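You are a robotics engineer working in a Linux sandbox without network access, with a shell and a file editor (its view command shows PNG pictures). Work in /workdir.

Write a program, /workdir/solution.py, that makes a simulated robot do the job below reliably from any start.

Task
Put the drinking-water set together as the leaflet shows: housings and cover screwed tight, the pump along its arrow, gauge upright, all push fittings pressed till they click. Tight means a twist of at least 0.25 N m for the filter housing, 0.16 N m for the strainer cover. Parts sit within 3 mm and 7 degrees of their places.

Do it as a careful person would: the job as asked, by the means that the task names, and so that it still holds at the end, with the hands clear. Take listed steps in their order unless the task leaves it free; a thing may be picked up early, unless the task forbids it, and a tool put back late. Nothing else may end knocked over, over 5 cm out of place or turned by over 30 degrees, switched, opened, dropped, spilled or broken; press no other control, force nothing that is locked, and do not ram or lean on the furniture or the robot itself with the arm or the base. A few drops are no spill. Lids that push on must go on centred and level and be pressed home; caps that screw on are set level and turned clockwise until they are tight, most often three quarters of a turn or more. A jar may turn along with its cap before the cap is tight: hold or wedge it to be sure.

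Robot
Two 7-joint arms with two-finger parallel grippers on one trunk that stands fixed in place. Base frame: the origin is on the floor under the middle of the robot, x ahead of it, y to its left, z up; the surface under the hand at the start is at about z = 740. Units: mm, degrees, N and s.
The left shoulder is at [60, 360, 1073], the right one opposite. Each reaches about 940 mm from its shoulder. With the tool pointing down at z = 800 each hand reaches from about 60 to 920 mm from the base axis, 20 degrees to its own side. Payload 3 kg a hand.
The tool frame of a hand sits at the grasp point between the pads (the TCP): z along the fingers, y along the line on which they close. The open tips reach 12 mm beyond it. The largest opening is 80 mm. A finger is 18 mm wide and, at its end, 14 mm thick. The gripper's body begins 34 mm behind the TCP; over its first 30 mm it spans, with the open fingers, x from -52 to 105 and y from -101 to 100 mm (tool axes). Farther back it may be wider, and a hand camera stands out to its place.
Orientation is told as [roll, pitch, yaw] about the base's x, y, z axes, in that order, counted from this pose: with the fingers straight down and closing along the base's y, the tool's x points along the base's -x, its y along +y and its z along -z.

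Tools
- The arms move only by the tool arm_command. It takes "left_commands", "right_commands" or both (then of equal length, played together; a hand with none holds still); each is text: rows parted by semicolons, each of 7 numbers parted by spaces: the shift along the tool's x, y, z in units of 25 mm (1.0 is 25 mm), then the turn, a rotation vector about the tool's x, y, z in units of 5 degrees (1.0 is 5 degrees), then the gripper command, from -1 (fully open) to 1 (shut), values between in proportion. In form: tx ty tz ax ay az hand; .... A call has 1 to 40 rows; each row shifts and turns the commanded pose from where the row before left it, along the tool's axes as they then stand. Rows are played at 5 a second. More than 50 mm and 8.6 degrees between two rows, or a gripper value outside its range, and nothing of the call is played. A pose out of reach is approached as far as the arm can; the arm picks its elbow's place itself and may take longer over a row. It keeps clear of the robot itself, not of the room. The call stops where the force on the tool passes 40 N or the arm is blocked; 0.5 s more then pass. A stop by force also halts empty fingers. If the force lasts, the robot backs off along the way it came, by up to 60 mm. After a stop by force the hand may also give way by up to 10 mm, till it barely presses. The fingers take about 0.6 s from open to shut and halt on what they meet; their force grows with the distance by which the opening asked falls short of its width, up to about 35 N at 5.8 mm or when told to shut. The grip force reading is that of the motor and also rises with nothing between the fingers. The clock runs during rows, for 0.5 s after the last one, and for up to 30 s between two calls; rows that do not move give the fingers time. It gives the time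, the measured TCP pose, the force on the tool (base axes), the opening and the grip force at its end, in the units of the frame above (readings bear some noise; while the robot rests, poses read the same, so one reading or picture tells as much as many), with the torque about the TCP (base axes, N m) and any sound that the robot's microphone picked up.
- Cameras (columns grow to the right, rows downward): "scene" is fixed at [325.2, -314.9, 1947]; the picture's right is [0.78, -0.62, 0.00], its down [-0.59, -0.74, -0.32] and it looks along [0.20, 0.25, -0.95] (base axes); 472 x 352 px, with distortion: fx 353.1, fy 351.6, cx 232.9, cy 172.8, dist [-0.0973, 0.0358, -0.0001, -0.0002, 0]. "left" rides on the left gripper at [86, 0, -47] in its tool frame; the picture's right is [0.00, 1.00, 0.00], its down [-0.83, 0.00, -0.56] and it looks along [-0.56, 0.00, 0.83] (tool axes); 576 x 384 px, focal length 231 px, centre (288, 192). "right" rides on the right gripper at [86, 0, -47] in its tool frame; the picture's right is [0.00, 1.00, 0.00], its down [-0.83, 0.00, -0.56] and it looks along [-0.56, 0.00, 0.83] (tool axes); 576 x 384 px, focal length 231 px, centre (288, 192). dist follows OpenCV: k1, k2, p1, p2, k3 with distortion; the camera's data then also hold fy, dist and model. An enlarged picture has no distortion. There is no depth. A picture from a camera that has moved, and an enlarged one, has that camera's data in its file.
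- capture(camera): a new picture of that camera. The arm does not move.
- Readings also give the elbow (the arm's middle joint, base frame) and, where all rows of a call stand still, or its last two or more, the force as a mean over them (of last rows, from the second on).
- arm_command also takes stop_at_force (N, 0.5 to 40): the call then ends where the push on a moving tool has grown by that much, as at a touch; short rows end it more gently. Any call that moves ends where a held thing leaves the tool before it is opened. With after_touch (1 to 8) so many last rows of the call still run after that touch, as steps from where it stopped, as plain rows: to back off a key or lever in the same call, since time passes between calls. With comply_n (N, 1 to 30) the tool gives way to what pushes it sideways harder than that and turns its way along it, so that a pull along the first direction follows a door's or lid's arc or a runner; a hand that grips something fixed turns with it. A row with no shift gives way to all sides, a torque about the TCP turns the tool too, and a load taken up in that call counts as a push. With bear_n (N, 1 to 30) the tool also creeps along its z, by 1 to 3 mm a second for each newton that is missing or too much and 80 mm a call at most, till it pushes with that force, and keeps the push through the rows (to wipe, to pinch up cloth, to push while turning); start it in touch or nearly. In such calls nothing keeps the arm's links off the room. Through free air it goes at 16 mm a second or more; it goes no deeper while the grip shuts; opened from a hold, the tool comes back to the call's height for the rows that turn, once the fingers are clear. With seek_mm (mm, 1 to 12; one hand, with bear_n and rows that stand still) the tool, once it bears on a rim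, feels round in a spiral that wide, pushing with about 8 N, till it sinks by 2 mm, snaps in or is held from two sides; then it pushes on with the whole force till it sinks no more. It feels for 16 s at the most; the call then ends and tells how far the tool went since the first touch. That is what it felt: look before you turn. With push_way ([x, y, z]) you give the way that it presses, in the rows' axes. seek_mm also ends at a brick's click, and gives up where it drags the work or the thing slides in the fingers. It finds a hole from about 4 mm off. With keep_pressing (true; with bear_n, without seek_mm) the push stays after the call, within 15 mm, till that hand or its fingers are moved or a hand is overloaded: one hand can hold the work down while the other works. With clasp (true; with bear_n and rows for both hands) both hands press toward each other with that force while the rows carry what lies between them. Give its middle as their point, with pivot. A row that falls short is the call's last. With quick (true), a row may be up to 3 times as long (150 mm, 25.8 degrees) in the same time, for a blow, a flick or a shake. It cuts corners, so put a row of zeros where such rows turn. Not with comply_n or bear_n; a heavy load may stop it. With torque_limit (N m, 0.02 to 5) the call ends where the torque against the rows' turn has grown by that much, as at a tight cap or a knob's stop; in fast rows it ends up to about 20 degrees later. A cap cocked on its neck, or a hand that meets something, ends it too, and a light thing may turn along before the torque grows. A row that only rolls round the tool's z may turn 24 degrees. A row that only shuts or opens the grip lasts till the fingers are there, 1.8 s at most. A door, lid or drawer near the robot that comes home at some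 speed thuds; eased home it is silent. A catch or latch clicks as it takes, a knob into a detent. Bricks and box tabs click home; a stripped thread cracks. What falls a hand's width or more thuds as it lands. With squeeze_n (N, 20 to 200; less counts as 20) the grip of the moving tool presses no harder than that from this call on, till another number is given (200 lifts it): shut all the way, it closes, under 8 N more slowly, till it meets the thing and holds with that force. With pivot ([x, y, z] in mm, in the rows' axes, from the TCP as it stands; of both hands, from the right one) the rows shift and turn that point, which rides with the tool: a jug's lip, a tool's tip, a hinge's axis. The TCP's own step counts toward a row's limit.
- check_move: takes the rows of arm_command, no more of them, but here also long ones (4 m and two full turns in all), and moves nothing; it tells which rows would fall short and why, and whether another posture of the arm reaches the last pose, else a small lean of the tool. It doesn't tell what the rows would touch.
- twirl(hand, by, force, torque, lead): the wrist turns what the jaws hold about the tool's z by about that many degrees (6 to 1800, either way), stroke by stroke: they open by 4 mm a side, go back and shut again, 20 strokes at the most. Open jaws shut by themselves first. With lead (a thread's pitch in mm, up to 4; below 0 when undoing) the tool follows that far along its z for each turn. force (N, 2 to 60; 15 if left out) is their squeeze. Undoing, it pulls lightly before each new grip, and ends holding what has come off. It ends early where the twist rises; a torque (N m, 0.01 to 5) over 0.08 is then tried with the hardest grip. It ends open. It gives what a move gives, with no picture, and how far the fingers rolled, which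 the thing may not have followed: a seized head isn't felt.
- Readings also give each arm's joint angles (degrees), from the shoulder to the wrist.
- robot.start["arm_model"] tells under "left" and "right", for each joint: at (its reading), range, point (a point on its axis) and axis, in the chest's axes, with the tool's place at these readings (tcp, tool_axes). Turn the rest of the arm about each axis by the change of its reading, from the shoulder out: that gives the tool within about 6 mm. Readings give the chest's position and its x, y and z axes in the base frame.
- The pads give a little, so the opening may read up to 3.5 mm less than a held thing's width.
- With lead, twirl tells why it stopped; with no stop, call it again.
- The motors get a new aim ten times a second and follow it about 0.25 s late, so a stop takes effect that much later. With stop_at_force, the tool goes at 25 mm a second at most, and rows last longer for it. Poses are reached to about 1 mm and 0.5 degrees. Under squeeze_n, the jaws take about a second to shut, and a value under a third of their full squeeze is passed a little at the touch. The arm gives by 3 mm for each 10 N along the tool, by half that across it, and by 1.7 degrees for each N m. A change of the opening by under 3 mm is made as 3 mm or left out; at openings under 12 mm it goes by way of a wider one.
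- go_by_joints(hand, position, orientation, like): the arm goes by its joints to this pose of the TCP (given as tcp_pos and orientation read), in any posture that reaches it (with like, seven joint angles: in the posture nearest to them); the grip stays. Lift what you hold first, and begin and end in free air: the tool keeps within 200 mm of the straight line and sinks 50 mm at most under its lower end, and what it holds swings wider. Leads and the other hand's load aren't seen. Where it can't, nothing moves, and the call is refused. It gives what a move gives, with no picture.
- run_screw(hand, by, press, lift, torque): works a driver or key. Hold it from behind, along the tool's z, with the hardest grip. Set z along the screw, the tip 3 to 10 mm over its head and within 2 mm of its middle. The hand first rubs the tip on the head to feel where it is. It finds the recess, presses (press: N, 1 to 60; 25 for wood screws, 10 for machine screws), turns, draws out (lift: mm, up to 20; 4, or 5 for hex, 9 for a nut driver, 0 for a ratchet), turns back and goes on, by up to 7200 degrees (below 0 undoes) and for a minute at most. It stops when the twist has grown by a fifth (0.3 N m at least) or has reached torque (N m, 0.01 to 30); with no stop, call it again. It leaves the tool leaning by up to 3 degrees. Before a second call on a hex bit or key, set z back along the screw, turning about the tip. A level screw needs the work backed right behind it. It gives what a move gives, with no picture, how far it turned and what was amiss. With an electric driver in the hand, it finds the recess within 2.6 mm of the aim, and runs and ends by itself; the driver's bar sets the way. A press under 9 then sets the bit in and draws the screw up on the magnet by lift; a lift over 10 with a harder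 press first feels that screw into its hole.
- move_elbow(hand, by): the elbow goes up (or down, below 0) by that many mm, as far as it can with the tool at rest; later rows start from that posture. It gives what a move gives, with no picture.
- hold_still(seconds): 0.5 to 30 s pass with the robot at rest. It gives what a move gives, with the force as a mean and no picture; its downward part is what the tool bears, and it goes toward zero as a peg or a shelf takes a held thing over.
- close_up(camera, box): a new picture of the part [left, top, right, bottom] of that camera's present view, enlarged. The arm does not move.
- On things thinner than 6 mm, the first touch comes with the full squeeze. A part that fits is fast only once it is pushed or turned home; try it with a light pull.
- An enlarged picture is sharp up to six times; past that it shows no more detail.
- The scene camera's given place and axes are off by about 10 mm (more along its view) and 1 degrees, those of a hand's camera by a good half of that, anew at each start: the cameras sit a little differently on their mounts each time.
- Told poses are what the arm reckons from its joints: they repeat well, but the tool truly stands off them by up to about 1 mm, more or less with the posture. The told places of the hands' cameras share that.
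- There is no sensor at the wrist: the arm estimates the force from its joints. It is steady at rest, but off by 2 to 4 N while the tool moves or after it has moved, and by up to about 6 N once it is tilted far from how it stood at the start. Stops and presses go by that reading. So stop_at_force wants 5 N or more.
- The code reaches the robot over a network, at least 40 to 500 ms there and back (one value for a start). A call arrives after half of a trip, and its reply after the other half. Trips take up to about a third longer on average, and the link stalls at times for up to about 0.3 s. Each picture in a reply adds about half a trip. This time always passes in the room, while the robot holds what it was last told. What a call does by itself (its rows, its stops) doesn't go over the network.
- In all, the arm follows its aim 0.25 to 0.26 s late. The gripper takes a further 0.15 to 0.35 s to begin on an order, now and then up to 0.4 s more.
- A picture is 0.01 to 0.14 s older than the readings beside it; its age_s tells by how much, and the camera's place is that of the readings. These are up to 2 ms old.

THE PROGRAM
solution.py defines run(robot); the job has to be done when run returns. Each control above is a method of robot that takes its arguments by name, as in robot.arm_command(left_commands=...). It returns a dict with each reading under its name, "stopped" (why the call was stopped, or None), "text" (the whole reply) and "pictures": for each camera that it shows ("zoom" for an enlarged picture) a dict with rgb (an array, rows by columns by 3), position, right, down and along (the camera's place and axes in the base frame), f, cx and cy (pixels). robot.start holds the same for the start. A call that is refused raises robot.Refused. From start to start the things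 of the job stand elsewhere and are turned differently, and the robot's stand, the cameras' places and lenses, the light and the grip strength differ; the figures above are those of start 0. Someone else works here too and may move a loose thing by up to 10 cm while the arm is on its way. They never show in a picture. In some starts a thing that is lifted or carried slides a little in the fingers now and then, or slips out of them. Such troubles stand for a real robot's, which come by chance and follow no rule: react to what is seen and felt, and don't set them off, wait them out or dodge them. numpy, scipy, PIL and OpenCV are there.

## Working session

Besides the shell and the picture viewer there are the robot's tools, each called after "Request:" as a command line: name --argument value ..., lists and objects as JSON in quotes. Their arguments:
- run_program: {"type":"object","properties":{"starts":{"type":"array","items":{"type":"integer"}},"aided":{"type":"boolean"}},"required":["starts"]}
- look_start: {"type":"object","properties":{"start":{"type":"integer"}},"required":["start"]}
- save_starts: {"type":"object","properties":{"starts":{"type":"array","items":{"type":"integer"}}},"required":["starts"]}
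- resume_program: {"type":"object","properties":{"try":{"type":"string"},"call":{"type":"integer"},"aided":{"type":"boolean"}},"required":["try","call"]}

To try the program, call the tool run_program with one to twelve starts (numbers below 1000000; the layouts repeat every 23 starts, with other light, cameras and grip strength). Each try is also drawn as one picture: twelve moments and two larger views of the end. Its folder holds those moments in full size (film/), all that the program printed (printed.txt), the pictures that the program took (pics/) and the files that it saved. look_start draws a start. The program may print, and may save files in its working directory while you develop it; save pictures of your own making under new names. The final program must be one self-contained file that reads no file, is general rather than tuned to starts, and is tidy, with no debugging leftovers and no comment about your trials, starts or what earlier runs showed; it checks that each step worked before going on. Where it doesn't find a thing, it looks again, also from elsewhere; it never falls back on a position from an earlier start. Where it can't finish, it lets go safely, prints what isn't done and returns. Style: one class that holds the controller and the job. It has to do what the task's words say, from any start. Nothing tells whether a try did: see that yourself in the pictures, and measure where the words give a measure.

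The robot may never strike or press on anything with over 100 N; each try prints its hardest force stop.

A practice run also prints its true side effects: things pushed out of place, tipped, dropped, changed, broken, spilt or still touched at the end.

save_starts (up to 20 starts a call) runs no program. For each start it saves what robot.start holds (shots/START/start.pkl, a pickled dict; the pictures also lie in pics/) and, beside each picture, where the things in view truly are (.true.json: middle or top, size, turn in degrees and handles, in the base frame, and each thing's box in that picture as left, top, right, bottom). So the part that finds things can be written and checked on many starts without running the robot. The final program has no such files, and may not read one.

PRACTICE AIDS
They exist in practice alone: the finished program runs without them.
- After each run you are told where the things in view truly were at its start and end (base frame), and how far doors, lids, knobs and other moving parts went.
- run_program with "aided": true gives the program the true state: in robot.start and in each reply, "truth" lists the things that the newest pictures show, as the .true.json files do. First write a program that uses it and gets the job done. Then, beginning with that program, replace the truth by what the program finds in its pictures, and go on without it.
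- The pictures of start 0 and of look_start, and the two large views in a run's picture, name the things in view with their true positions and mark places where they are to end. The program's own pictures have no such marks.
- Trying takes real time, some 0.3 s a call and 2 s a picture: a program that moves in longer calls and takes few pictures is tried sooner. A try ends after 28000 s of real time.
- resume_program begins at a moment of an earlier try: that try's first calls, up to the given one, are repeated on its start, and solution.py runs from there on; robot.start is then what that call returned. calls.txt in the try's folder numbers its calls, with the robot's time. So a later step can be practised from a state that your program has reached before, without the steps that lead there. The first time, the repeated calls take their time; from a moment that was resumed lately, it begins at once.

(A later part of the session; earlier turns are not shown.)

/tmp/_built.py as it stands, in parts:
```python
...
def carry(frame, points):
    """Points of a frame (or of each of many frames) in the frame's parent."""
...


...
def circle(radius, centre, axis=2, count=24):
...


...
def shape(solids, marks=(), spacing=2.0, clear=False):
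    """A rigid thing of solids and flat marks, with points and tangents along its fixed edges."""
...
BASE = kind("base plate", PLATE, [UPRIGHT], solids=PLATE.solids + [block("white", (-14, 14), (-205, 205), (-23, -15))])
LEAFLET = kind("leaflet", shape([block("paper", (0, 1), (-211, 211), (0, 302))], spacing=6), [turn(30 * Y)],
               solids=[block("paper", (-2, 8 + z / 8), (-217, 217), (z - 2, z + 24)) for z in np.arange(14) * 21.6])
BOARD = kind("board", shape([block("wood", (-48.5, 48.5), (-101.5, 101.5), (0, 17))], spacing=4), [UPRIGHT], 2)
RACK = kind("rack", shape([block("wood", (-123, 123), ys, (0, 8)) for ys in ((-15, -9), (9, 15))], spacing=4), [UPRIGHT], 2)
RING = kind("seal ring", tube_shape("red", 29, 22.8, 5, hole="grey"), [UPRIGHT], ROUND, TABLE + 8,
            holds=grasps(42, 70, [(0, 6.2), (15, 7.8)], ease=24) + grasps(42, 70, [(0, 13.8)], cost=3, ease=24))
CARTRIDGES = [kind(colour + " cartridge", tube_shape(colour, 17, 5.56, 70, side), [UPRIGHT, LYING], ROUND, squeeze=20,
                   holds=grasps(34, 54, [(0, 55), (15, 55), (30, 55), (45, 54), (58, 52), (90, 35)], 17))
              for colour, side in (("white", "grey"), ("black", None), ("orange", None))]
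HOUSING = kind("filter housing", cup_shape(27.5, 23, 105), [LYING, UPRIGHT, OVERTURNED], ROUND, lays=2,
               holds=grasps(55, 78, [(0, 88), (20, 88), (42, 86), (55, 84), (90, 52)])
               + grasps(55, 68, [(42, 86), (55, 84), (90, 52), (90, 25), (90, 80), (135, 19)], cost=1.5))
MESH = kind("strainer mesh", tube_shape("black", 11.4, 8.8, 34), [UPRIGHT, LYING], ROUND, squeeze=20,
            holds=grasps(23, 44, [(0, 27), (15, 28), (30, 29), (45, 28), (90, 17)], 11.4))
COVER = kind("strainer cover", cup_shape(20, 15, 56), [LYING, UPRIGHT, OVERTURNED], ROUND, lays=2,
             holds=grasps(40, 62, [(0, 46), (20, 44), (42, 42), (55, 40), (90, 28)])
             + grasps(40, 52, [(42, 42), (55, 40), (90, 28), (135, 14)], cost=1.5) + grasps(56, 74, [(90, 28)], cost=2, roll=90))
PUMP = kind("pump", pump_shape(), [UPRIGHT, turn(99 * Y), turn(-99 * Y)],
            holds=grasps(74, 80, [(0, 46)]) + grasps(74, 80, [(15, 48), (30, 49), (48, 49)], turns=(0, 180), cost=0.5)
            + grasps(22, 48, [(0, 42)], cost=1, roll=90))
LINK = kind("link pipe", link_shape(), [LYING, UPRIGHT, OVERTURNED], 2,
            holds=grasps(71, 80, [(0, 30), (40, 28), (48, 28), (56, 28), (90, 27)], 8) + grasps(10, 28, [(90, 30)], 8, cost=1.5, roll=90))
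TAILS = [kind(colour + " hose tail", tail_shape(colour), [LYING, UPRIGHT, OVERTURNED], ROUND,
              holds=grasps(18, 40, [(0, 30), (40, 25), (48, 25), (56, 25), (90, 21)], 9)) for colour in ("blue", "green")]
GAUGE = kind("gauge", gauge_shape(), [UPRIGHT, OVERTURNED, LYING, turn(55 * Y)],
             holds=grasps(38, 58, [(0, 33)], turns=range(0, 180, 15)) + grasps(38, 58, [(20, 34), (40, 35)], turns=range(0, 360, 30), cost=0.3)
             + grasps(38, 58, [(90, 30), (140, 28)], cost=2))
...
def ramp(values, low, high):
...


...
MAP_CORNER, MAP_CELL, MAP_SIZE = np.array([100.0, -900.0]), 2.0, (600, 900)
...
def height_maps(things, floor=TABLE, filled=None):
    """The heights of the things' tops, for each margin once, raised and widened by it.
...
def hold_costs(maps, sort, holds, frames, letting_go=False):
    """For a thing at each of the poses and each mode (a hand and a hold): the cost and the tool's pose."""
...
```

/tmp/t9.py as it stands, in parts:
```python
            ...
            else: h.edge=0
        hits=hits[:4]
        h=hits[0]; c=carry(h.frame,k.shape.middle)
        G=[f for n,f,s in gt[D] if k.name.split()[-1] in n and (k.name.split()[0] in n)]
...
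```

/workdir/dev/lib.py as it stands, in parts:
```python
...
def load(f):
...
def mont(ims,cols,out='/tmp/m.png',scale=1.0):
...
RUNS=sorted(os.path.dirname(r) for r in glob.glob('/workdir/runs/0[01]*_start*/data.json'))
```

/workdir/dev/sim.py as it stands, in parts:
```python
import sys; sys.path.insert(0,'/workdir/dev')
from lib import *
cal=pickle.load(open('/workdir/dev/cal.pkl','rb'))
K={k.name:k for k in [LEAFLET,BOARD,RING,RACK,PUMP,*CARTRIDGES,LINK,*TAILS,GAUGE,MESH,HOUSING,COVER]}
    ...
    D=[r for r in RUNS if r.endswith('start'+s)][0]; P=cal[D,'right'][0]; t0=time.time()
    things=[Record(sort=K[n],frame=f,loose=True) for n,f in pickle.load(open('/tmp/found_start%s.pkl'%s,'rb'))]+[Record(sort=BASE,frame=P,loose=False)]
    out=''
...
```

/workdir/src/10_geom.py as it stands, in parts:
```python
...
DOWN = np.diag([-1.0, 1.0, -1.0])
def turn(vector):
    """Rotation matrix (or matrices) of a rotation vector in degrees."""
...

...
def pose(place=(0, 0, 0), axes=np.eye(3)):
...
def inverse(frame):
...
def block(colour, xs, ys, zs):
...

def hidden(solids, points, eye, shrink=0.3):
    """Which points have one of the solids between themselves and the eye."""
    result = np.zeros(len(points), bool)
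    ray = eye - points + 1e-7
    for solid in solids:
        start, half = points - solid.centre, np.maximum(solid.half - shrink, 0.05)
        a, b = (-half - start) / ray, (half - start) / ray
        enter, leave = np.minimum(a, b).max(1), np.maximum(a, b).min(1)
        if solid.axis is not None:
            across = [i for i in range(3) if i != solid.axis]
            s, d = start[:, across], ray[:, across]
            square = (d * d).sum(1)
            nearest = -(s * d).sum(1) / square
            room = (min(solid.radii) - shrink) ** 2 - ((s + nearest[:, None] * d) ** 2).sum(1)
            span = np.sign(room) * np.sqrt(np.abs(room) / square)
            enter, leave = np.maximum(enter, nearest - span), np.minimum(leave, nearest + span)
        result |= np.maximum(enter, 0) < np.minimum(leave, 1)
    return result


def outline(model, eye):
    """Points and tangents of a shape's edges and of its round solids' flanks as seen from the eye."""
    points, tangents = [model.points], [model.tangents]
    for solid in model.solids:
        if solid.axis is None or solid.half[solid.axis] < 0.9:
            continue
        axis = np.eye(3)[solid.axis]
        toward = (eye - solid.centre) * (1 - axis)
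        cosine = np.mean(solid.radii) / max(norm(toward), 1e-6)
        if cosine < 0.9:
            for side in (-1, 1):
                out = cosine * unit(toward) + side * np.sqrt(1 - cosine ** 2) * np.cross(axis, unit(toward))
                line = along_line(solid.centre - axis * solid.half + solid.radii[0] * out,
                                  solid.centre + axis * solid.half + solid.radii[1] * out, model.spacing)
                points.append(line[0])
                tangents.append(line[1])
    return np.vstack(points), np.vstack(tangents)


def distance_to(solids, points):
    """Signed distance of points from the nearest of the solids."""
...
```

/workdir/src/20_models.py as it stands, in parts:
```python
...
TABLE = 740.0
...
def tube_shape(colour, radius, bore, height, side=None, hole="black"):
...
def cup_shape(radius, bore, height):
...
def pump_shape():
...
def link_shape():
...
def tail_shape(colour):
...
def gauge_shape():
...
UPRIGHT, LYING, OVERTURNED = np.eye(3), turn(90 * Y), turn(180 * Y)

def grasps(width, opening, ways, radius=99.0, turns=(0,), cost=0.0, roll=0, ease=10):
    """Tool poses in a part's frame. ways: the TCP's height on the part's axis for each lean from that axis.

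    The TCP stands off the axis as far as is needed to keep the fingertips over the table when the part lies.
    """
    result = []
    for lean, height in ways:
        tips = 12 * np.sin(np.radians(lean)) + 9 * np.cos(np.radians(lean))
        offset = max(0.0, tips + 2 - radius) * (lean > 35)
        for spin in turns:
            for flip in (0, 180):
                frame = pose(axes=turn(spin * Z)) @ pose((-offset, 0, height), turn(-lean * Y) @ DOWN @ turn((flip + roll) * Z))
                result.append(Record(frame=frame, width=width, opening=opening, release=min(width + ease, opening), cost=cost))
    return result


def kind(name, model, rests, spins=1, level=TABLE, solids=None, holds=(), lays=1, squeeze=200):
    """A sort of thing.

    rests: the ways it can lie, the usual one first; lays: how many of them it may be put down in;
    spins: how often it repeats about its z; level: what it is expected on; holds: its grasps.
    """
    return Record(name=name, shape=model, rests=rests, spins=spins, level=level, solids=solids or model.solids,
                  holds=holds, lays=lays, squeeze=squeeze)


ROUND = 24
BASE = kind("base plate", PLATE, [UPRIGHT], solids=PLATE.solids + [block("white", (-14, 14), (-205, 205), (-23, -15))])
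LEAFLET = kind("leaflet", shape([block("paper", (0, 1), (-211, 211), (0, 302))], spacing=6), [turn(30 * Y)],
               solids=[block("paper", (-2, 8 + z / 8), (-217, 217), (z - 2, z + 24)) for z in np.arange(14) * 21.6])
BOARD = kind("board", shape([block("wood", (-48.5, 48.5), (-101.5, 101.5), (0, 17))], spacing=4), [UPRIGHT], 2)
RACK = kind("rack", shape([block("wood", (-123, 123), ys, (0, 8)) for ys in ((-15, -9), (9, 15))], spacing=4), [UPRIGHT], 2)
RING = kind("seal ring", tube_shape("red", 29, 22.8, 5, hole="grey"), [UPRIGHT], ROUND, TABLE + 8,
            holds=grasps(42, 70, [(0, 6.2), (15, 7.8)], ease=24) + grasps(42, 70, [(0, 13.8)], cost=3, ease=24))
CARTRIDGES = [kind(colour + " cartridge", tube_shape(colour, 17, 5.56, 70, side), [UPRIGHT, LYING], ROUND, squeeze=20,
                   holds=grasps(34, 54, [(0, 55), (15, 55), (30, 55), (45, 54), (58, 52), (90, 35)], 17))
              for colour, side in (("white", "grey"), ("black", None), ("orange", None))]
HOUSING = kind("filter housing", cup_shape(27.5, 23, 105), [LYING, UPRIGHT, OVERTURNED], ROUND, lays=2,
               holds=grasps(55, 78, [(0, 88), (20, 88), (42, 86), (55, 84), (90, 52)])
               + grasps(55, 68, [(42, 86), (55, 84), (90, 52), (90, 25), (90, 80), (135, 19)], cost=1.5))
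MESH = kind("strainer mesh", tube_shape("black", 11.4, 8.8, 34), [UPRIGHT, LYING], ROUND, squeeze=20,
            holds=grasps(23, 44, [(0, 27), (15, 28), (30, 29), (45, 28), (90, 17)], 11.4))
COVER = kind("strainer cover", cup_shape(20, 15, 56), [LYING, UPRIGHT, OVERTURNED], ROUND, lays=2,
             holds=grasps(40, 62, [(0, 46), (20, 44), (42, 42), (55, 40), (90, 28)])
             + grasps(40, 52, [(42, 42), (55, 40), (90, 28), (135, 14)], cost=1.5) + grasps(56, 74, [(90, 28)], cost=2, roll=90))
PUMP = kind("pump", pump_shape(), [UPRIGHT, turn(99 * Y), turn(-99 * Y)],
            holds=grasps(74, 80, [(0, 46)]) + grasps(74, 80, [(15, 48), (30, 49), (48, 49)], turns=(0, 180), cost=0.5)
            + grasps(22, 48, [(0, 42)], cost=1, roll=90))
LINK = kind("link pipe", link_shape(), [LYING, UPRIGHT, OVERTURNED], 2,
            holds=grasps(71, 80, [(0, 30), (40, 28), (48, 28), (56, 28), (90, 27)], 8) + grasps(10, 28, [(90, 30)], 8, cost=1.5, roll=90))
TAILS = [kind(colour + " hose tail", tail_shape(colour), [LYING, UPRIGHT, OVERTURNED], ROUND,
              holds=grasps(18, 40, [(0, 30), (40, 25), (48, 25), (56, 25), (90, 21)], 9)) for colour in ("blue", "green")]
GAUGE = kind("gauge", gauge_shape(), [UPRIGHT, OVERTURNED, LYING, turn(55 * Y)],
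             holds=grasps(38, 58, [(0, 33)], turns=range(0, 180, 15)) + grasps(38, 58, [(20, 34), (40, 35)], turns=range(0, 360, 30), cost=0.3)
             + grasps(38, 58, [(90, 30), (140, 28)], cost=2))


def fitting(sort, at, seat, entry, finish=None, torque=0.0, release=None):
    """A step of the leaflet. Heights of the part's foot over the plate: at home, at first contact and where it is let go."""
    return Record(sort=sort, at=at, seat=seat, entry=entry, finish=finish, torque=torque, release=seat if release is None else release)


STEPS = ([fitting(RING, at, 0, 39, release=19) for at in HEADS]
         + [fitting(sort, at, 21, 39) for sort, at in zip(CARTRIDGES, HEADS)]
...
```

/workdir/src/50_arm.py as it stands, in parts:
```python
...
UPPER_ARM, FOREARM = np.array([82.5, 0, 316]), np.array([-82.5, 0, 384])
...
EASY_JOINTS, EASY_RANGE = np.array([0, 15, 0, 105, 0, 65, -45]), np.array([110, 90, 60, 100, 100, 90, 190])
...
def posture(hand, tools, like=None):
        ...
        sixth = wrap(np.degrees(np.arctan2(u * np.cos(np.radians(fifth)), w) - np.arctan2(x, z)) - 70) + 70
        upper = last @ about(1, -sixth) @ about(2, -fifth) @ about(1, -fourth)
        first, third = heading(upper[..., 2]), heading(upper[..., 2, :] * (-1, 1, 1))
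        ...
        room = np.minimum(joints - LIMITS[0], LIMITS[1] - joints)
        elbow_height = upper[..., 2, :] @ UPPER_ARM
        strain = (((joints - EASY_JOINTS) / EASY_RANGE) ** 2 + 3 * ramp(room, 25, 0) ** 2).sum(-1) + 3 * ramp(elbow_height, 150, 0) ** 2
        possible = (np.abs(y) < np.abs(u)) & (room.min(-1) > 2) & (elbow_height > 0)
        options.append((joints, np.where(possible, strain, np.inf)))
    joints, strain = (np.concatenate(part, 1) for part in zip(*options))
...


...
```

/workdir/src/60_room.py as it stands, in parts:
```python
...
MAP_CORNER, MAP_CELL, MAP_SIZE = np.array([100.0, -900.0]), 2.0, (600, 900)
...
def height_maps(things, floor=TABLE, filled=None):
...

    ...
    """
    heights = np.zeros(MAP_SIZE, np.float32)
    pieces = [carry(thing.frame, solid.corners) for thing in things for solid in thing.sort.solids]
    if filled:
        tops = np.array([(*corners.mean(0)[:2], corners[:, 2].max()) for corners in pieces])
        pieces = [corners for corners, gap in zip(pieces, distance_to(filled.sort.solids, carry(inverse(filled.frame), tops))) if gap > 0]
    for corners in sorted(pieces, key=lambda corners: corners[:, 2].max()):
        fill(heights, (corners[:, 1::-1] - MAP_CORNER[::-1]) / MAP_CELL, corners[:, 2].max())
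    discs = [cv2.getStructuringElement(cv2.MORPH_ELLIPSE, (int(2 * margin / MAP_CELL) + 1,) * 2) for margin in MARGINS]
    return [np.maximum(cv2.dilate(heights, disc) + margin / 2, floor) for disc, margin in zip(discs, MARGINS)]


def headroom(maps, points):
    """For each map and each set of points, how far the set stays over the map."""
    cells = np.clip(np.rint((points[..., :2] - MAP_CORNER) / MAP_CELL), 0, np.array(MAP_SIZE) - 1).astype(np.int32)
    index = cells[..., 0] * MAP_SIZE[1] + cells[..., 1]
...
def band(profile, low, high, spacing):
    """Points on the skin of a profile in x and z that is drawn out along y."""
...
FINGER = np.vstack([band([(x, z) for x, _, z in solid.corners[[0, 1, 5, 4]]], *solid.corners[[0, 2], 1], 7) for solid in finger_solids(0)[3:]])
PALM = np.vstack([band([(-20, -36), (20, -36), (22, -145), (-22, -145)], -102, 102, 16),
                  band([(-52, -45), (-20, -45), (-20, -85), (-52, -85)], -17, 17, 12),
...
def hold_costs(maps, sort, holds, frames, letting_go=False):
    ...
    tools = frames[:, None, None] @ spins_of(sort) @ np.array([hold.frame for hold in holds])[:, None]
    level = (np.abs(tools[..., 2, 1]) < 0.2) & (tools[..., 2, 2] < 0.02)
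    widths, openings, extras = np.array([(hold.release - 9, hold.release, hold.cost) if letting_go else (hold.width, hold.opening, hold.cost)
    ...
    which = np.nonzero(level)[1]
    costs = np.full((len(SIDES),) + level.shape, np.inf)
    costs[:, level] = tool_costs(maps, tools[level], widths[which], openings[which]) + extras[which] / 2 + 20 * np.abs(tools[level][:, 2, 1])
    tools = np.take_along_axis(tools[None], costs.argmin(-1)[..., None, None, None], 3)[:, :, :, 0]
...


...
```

```bash
cd /workdir && cat > /tmp/t16.py <<'EOF'
import sys; sys.path.insert(0,'/workdir/dev')
from lib import *
cal=pickle.load(open('/workdir/dev/cal.pkl','rb'))
K={k.name:k for k in [LEAFLET,BOARD,RING,RACK,PUMP,*CARTRIDGES,LINK,*TAILS,GAUGE,MESH,HOUSING,COVER]}
ims=[]
for D in RUNS:
    s=D.split('start')[-1]; P=cal[D,'right'][0]
    things=[Record(sort=K[n],frame=f) for n,f in pickle.load(open('/tmp/found_start%s.pkl'%s,'rb'))]+[Record(sort=BASE,frame=P)]
    h=height_maps(things)[0]; im=cv2.cvtColor(np.clip((h-740)*2.2+(h>741)*50,0,255).astype('u1'),8)
    for th in things:
        if not th.sort.holds: continue
        ot=[x for x in things if x is not th]; a=hold_costs(height_maps(ot),th.sort,th.sort.holds,th.frame[None]).costs.min()
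        b=hold_costs(height_maps([x for x in ot if not x.sort.holds]),th.sort,th.sort.holds,th.frame[None]).costs.min()
        c=hold_costs(height_maps([]),th.sort,th.sort.holds,th.frame[None]).costs.min()
        p=((carry(th.frame,th.sort.shape.middle)[:2]-MAP_CORNER)/2)[::-1].astype(int)
        if not np.isfinite(a): cv2.circle(im,tuple(p.tolist()),5,(0,255,0) if np.isfinite(b) else (0,0,255) if np.isfinite(c) else (255,0,255),-1)
    im=im[110:470,130:730][::-1,::-1].copy(); cv2.putText(im,s,(5,25),0,.9,(0,255,255),2); ims.append(im)
mont(ims,3,scale=.95)
EOF
python3 /tmp/t16.py
```

```text
(no output)
```

View /tmp/m.png

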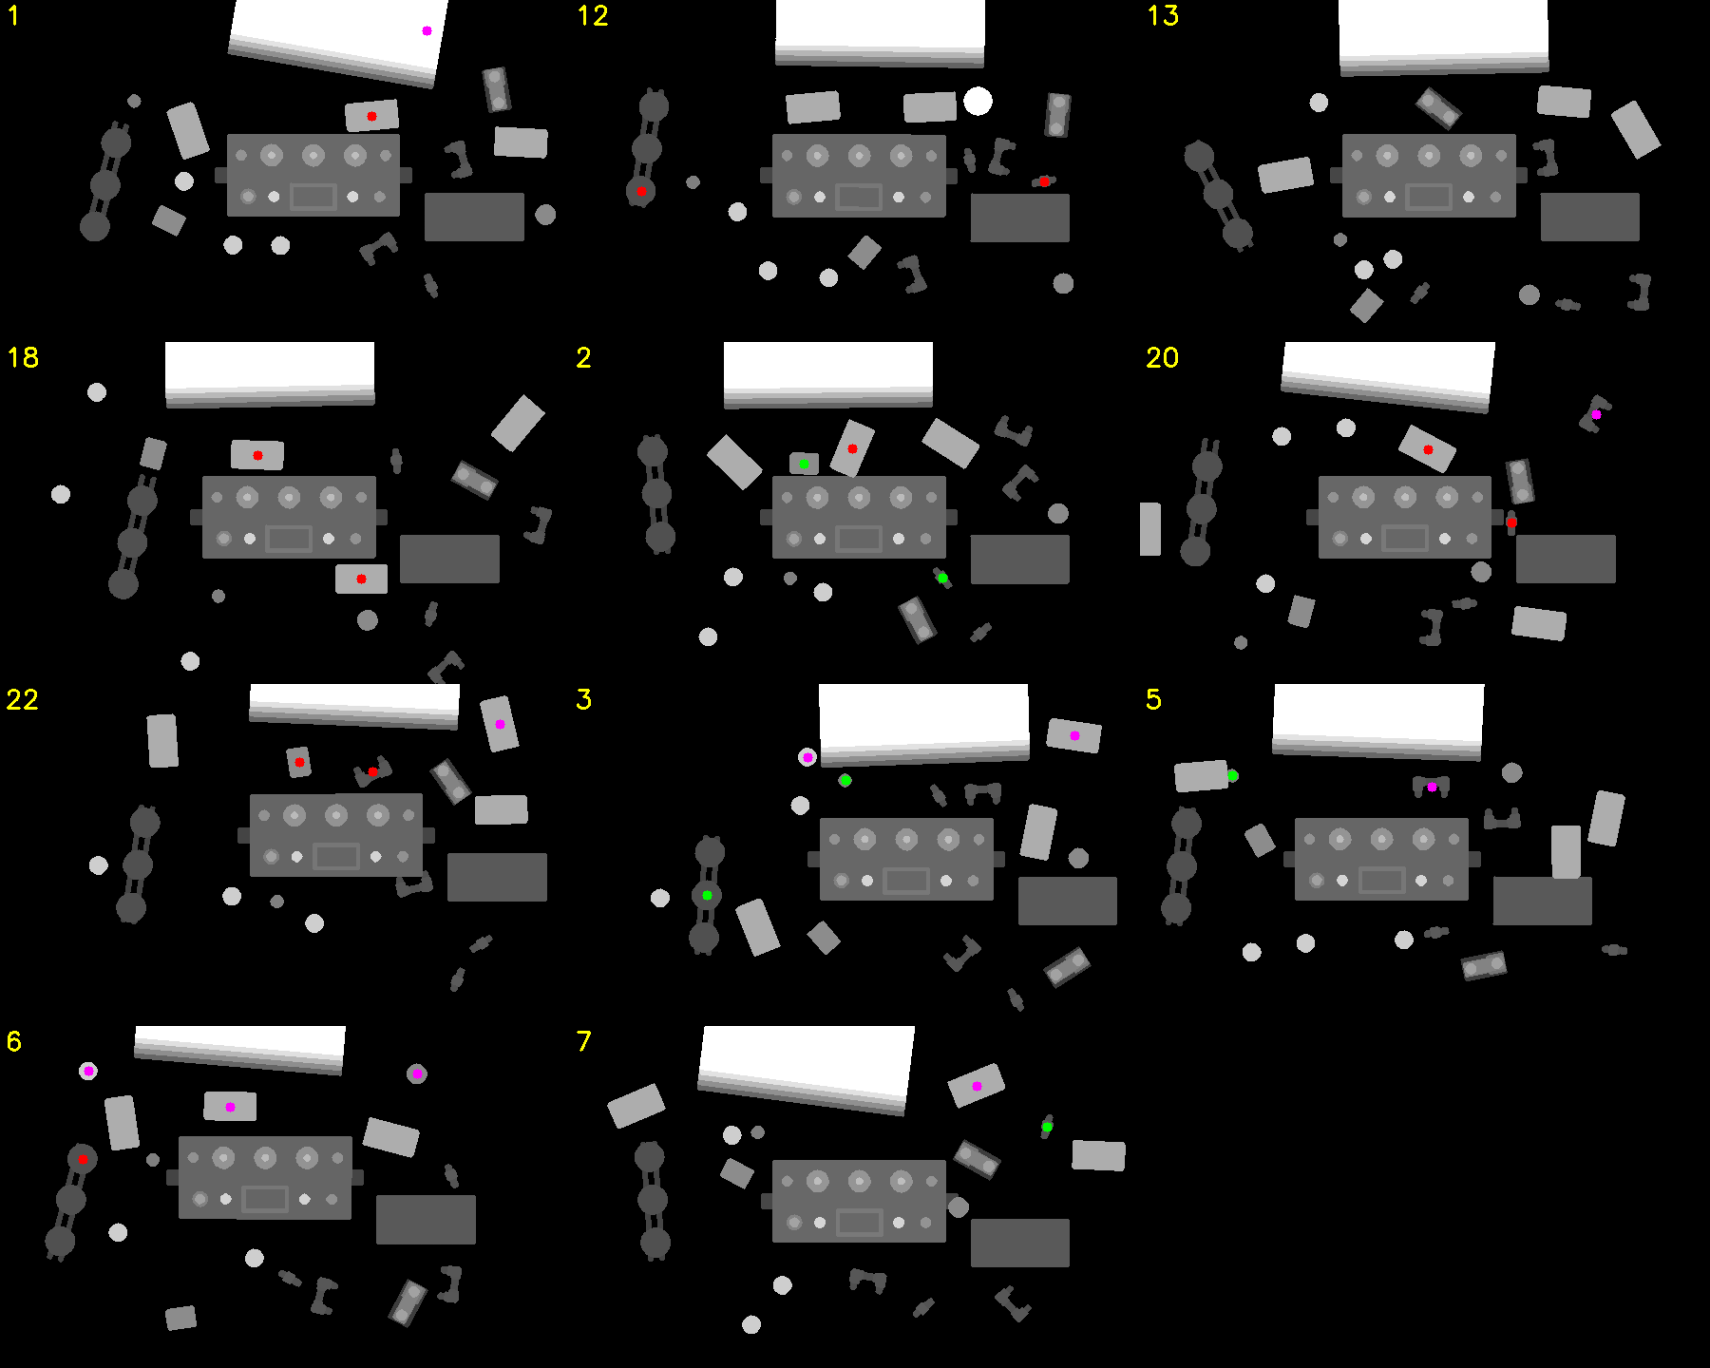

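```bash
cd /workdir && python3 - <<'EOF'
s=open('src/10_geom.py').read()
old=s[s.index("def hidden("):s.index("def outline(")]
new='''def crossing(solid, starts, rays, shrink=0.0):
    """How far along each ray it enters a solid and how far it leaves it; it misses where the first is greater."""
    starts, rays, half = starts - solid.centre, rays + 1e-7, np.maximum(solid.half - shrink, 0.05)
    a, b = (-half - starts) / rays, (half - starts) / rays
    enter, leave = np.minimum(a, b).max(-1), np.maximum(a, b).min(-1)
    if solid.axis is not None:
        s, d = np.delete(starts, solid.axis, -1), np.delete(rays, solid.axis, -1)
        square = (d * d).sum(-1)
        nearest = -(s * d).sum(-1) / square
        room = (np.mean(solid.radii) - shrink) ** 2 - ((s + nearest[..., None] * d) ** 2).sum(-1)
        span = np.sign(room) * np.sqrt(np.abs(room) / square)
        enter, leave = np.maximum(enter, nearest - span), np.minimum(leave, nearest + span)
    return enter, leave


def hidden(solids, points, eye):
    """Which points have one of the solids between themselves and the eye."""
    result = np.zeros(len(points), bool)
    for solid in solids:
        enter, leave = crossing(solid, points, eye - points, 0.3 + np.ptp(solid.radii) / 2 if solid.axis is not None else 0.3)
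        result |= np.maximum(enter, 0) < np.minimum(leave, 1)
    return result


'''
s=s.replace(old,new)
s=s.replace("crossing(solid, points, eye - points, 0.3 + np.ptp(solid.radii) / 2 if solid.axis is not None else 0.3)","crossing(solid, points, eye - points, 0.3)").replace("(np.mean(solid.radii) - shrink)","(min(solid.radii) - shrink)")
open('src/10_geom.py','w').write(s)

s=open('src/50_arm.py').read()
s=s.replace('''        elbow_height = upper[..., 2, :] @ UPPER_ARM
        strain = (((joints - EASY_JOINTS) / EASY_RANGE) ** 2 + 3 * ramp(room, 25, 0) ** 2).sum(-1) + 3 * ramp(elbow_height, 150, 0) ** 2
        possible = (np.abs(y) < np.abs(u)) & (room.min(-1) > 2) & (elbow_height > 0)
''','''        elbow_rise = upper[..., 2, :] @ UPPER_ARM + 0.45 * back[..., 2]
        strain = (((joints - EASY_JOINTS) / EASY_RANGE) ** 2 + 3 * ramp(room, 25, 0) ** 2).sum(-1) + 3 * ramp(elbow_rise, 150, 0) ** 2
        possible = (np.abs(y) < np.abs(u)) & (room.min(-1) > 2) & (elbow_rise > 0)
''')
open('src/50_arm.py','w').write(s)

s=open('src/20_models.py').read()
old=s[s.index("def grasps("):s.index("def kind(")]
new='''def grasps(width, opening, ways, offset=0.0, turns=(0,), roll=0, cost=0.0, ease=10):
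    """Tool poses in a part's frame. ways: leans from the part's axis, each with the TCP's height on that axis.

    From leans of 35 degrees on, the TCP stands off the axis, so that the fingertips clear the table when the part lies.
    """
    return [Record(frame=pose(axes=turn(spin * Z)) @ pose((-offset * (lean > 35), 0, height), turn(-lean * Y) @ DOWN @ turn((flip + roll) * Z)),
                   width=width, opening=opening, release=min(width + ease, opening), cost=cost)
            for lean, height in ways for spin in turns for flip in (0, 180)]


'''
s=s.replace(old,new)
old=s[s.index("LEAFLET = kind("):s.index("def fitting(")]
new='''LEAFLET = kind("leaflet", shape([block("paper", (0, 1), (-211, 211), (0, 302))], spacing=6), [turn(30 * Y)],
               solids=[block("paper", (-2, 14), (-216, 216), (-2, 306))])
BOARD = kind("board", shape([block("wood", (-48.5, 48.5), (-101.5, 101.5), (0, 17))], spacing=4), [UPRIGHT], 2)
RACK = kind("rack", shape([block("wood", (-123, 123), ys, (0, 8)) for ys in ((-15, -9), (9, 15))], spacing=4), [UPRIGHT], 2)
RING = kind("seal ring", tube_shape("red", 29, 22.8, 5, hole="grey"), [UPRIGHT], ROUND, TABLE + 8,
            holds=grasps(42, 70, [(0, 6.2), (15, 8), (30, 9)], ease=24) + grasps(42, 70, [(0, 13.6), (15, 15.5)], cost=6, ease=24))
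CARTRIDGES = [kind(colour + " cartridge", tube_shape(colour, 17, 5.56, 70, side), [UPRIGHT, LYING], ROUND, squeeze=20,
                   holds=grasps(34, 54, [(0, 55), (15, 55), (30, 55), (45, 54), (58, 52), (90, 35)])
                   + grasps(34, 43, [(0, 60), (20, 62), (45, 60), (90, 35), (125, 16)], 4, cost=2))
              for colour, side in (("white", "grey"), ("black", None), ("orange", None))]
HOUSING = kind("filter housing", cup_shape(27.5, 23, 105), [LYING, UPRIGHT, OVERTURNED], ROUND, lays=2,
               holds=grasps(55, 78, [(0, 88), (20, 88), (42, 86), (55, 84), (90, 52)])
               + grasps(55, 66, [(42, 86), (65, 80), (90, 52), (90, 25), (90, 80), (115, 25), (138, 19)], 6, cost=2))
MESH = kind("strainer mesh", tube_shape("black", 11.4, 8.8, 34), [UPRIGHT, LYING], ROUND, squeeze=20,
            holds=grasps(23, 44, [(0, 27), (15, 28), (30, 29), (45, 26), (90, 17)], 5.5)
            + grasps(23, 31, [(0, 36), (20, 37), (45, 31), (90, 17), (130, 10)], 5.5, cost=2))
COVER = kind("strainer cover", cup_shape(20, 15, 56), [LYING, UPRIGHT, OVERTURNED], ROUND, lays=2,
             holds=grasps(40, 62, [(0, 46), (20, 44), (42, 42), (55, 40), (90, 28)])
             + grasps(40, 50, [(42, 42), (65, 36), (90, 28), (115, 20), (138, 14)], 6, cost=2) + grasps(56, 70, [(90, 28)], 13, roll=90, cost=3))
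PUMP = kind("pump", pump_shape(), [UPRIGHT, turn(99 * Y), turn(-99 * Y)],
            holds=grasps(74, 80, [(0, 46)]) + grasps(74, 80, [(15, 48), (30, 49), (48, 49)], turns=(0, 180), cost=0.5)
            + grasps(22, 48, [(0, 42), (15, 43), (30, 44)], turns=(90, -90), cost=2))
LINK = kind("link pipe", link_shape(), [LYING, UPRIGHT, OVERTURNED], 2,
            holds=grasps(71, 80, [(0, 30), (40, 28), (48, 28), (56, 28), (72, 27), (108, 24), (130, 23)], 9) + grasps(71, 80, [(90, 26)], 6)
            + grasps(12, 28, [(90, 30)], 6, roll=90, cost=2) + grasps(12, 28, [(90, 30)], 10, turns=(-35, -18, 18, 35), roll=90, cost=3))
TAILS = [kind(colour + " hose tail", tail_shape(colour), [LYING, UPRIGHT, OVERTURNED], ROUND,
              holds=grasps(18, 40, [(0, 30), (40, 25), (48, 25), (56, 25), (72, 23), (108, 20), (130, 19)], 8) + grasps(18, 40, [(90, 21)], 5)
              + grasps(18, 26, [(45, 25), (90, 21), (130, 19)], 8, cost=2) + grasps(47, 60, [(90, 23.5)], 9, roll=90, cost=3))
         for colour in ("blue", "green")]
GAUGE = kind("gauge", gauge_shape(), [UPRIGHT, OVERTURNED, LYING, turn(55 * Y)],
             holds=grasps(38, 58, [(0, 33)], turns=range(0, 180, 15)) + grasps(38, 58, [(18, 34), (34, 35), (50, 35)], turns=range(0, 360, 20), cost=0.3)
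             + grasps(38, 58, [(90, 30), (140, 28)], cost=2))


'''
s=s.replace(old,new)
open('src/20_models.py','w').write(s)

s=open('src/60_room.py').read()
old=s[s.index("    heights = np.zeros(MAP_SIZE"):s.index("    discs = ")]
new='''    heights = np.zeros(MAP_SIZE, np.float32)
    for thing in things:
        back = inverse(thing.frame)
        for solid in thing.sort.solids:
            corners = carry(thing.frame, solid.corners)
            top = np.append(corners.mean(0)[:2], corners[:, 2].max())
            if filled and distance_to(filled.sort.solids, carry(inverse(filled.frame), top)) < 0:
                continue
            low, high = np.clip((np.array([corners.min(0), corners.max(0)])[:, :2] - MAP_CORNER) // MAP_CELL + [[0], [2]], 0, MAP_SIZE).astype(int)
            window = heights[low[0]:high[0], low[1]:high[1]]
            cells = MAP_CORNER + MAP_CELL * (low + np.moveaxis(np.indices(window.shape), 0, -1))
            enter, leave = crossing(solid, carry(back, np.insert(cells, 2, top[2], axis=2)), -back[:3, 2])
            window[:] = np.maximum(window, (top[2] - enter) * (enter < leave))
'''
s=s.replace(old,new)
s=s.replace("band([(-20, -36), (20, -36), (22, -145), (-22, -145)], -102, 102, 16),","band([(-20, -36), (20, -36), (20, -55), (-20, -55)], -102, 102, 11),\n                  band([(-21, -75), (21, -75), (22, -145), (-22, -145)], -102, 102, 24),")
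s=s.replace("(np.abs(tools[..., 2, 1]) < 0.2)","(np.abs(tools[..., 2, 1]) < 0.55)").replace("20 * np.abs(tools[level][:, 2, 1])","6 * np.abs(tools[level][:, 2, 1])")
open('src/60_room.py','w').write(s)
s=open('/tmp/t9.py').read()
s=s.replace("        hits=hits[:4]\n","        hits=sorted(hits[:4],key=lambda h:-h.share-1.5*h.edge)\n        if hits[0].edge: hits[0].frame=hits[0].fit\n")
open('/tmp/t9.py','w').write(s)
EOF
(python3 /tmp/t9.py 0 1 2 3 4 5 > /tmp/a.txt &  python3 /tmp/t9.py 6 7 8 9 10 > /tmp/b.txt; wait); cat /tmp/a.txt /tmp/b.txt | grep -o "^[^ ]*\|[a-z]*[0-9/]*!!!\|Error.*\|.*none" | tr '\n' ' '
(python3 dev/sim.py 1 12 13 18 2 20 > /tmp/a.txt 2>&1 &  python3 dev/sim.py 22 3 5 6 7 > /tmp/b.txt 2>&1; wait); cat /tmp/a.txt /tmp/b.txt
```

```text
9_start1 _start12 _start13 _start18 0_start2 _start20 _start22 0_start3 gaga1/60!!! 0_start5 0_start6 gaga0/33!!! 0_start7 1 20s  | fiho L0>0(7) R48h>42l(1) | fiho FAILpick[ 797. -227.] | lipi R18h>18h(7) L42h>48l(2) | blta R0>0(7) L50h>40l(1)
12 26s  | fiho L50h>48h(13) R48h>42l(1) | blta R0>0(10) L50h>40l(1)
13 29s  | fiho R0>0(7) R48h>42l(1) | fiho R0>0(7) R48h>42l(1) | pupu FAILpick[811. -70.]
18 16s  | fiho R29h>65l(10) | fiho FAILpick[801.  19.] | blta R0>0(6) L50h>40l(1)
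2 14s  | fiho FAILpick[818. -36.] | stco FAILpick[785.  67.] | lipi R34h>56l(5)
20 9s  | fiho FAILpick[812. -45.] | lipi R40h>40h(10) L50h>40l(2) | blta R0>0(11) L50h>40l(1)
22 22s  | seri L15h>15h(20) R0>0(6) | fiho L25h>25h(9) R48h>42l(1) | stco FAILpick[875. -72.] | lipi R42h>48l(5) | lipi FAILpick[ 854. -224.] | blta R0>0(7) L50h>40l(1)
3 13s  | seri L15h>15h(19) R15h>15h(6) | fiho FAILpick[ 926. -504.] | stco R0>0(7) L48h>42l(1) | lipi R0>0(7) L50h>40l(2) | blta FAILpick[ 804. -217.]
5 36s  | fiho L50h>42l(6) | fiho R0>0(7) R48h>42l(1) | stco L50h>42l(6) | lipi R0>0(8) R50h>40l(3) | lipi FAILpick[822. -55.] | blta L18h>18h(8) L50h>40l(1)
6 7s  | fiho FAILpick[872.  75.] | blta R0>0(6) L50h>40l(1)
7 28s  | fiho R29h>25h(13) R48h>42l(1) | lipi L34h>56l(5) | blta L18l>72h(6) | gaga R0>0(16) R0>0(0)
```

```bash
cd /workdir && sed -i 's/\[(0, 6.2), (15, 8), (30, 9)\]/[(0, 6.2), (15, 8), (30, 9), (44, 9)]/' src/20_models.py && python3 /tmp/t16.py && python3 dev/sim.py 22 3 | cut -c1-100
```

```text
22 22s  | seri L15h>15h(20) R0>0(6) | fiho L25h>25h(9) R48h>42l(1) | stco FAILpick[875. -72.] | lipi
3 11s  | fiho FAILpick[ 926. -504.] | stco R0>0(7) L48h>42l(1) | lipi R0>0(7) L50h>40l(2) | blta FAI
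```

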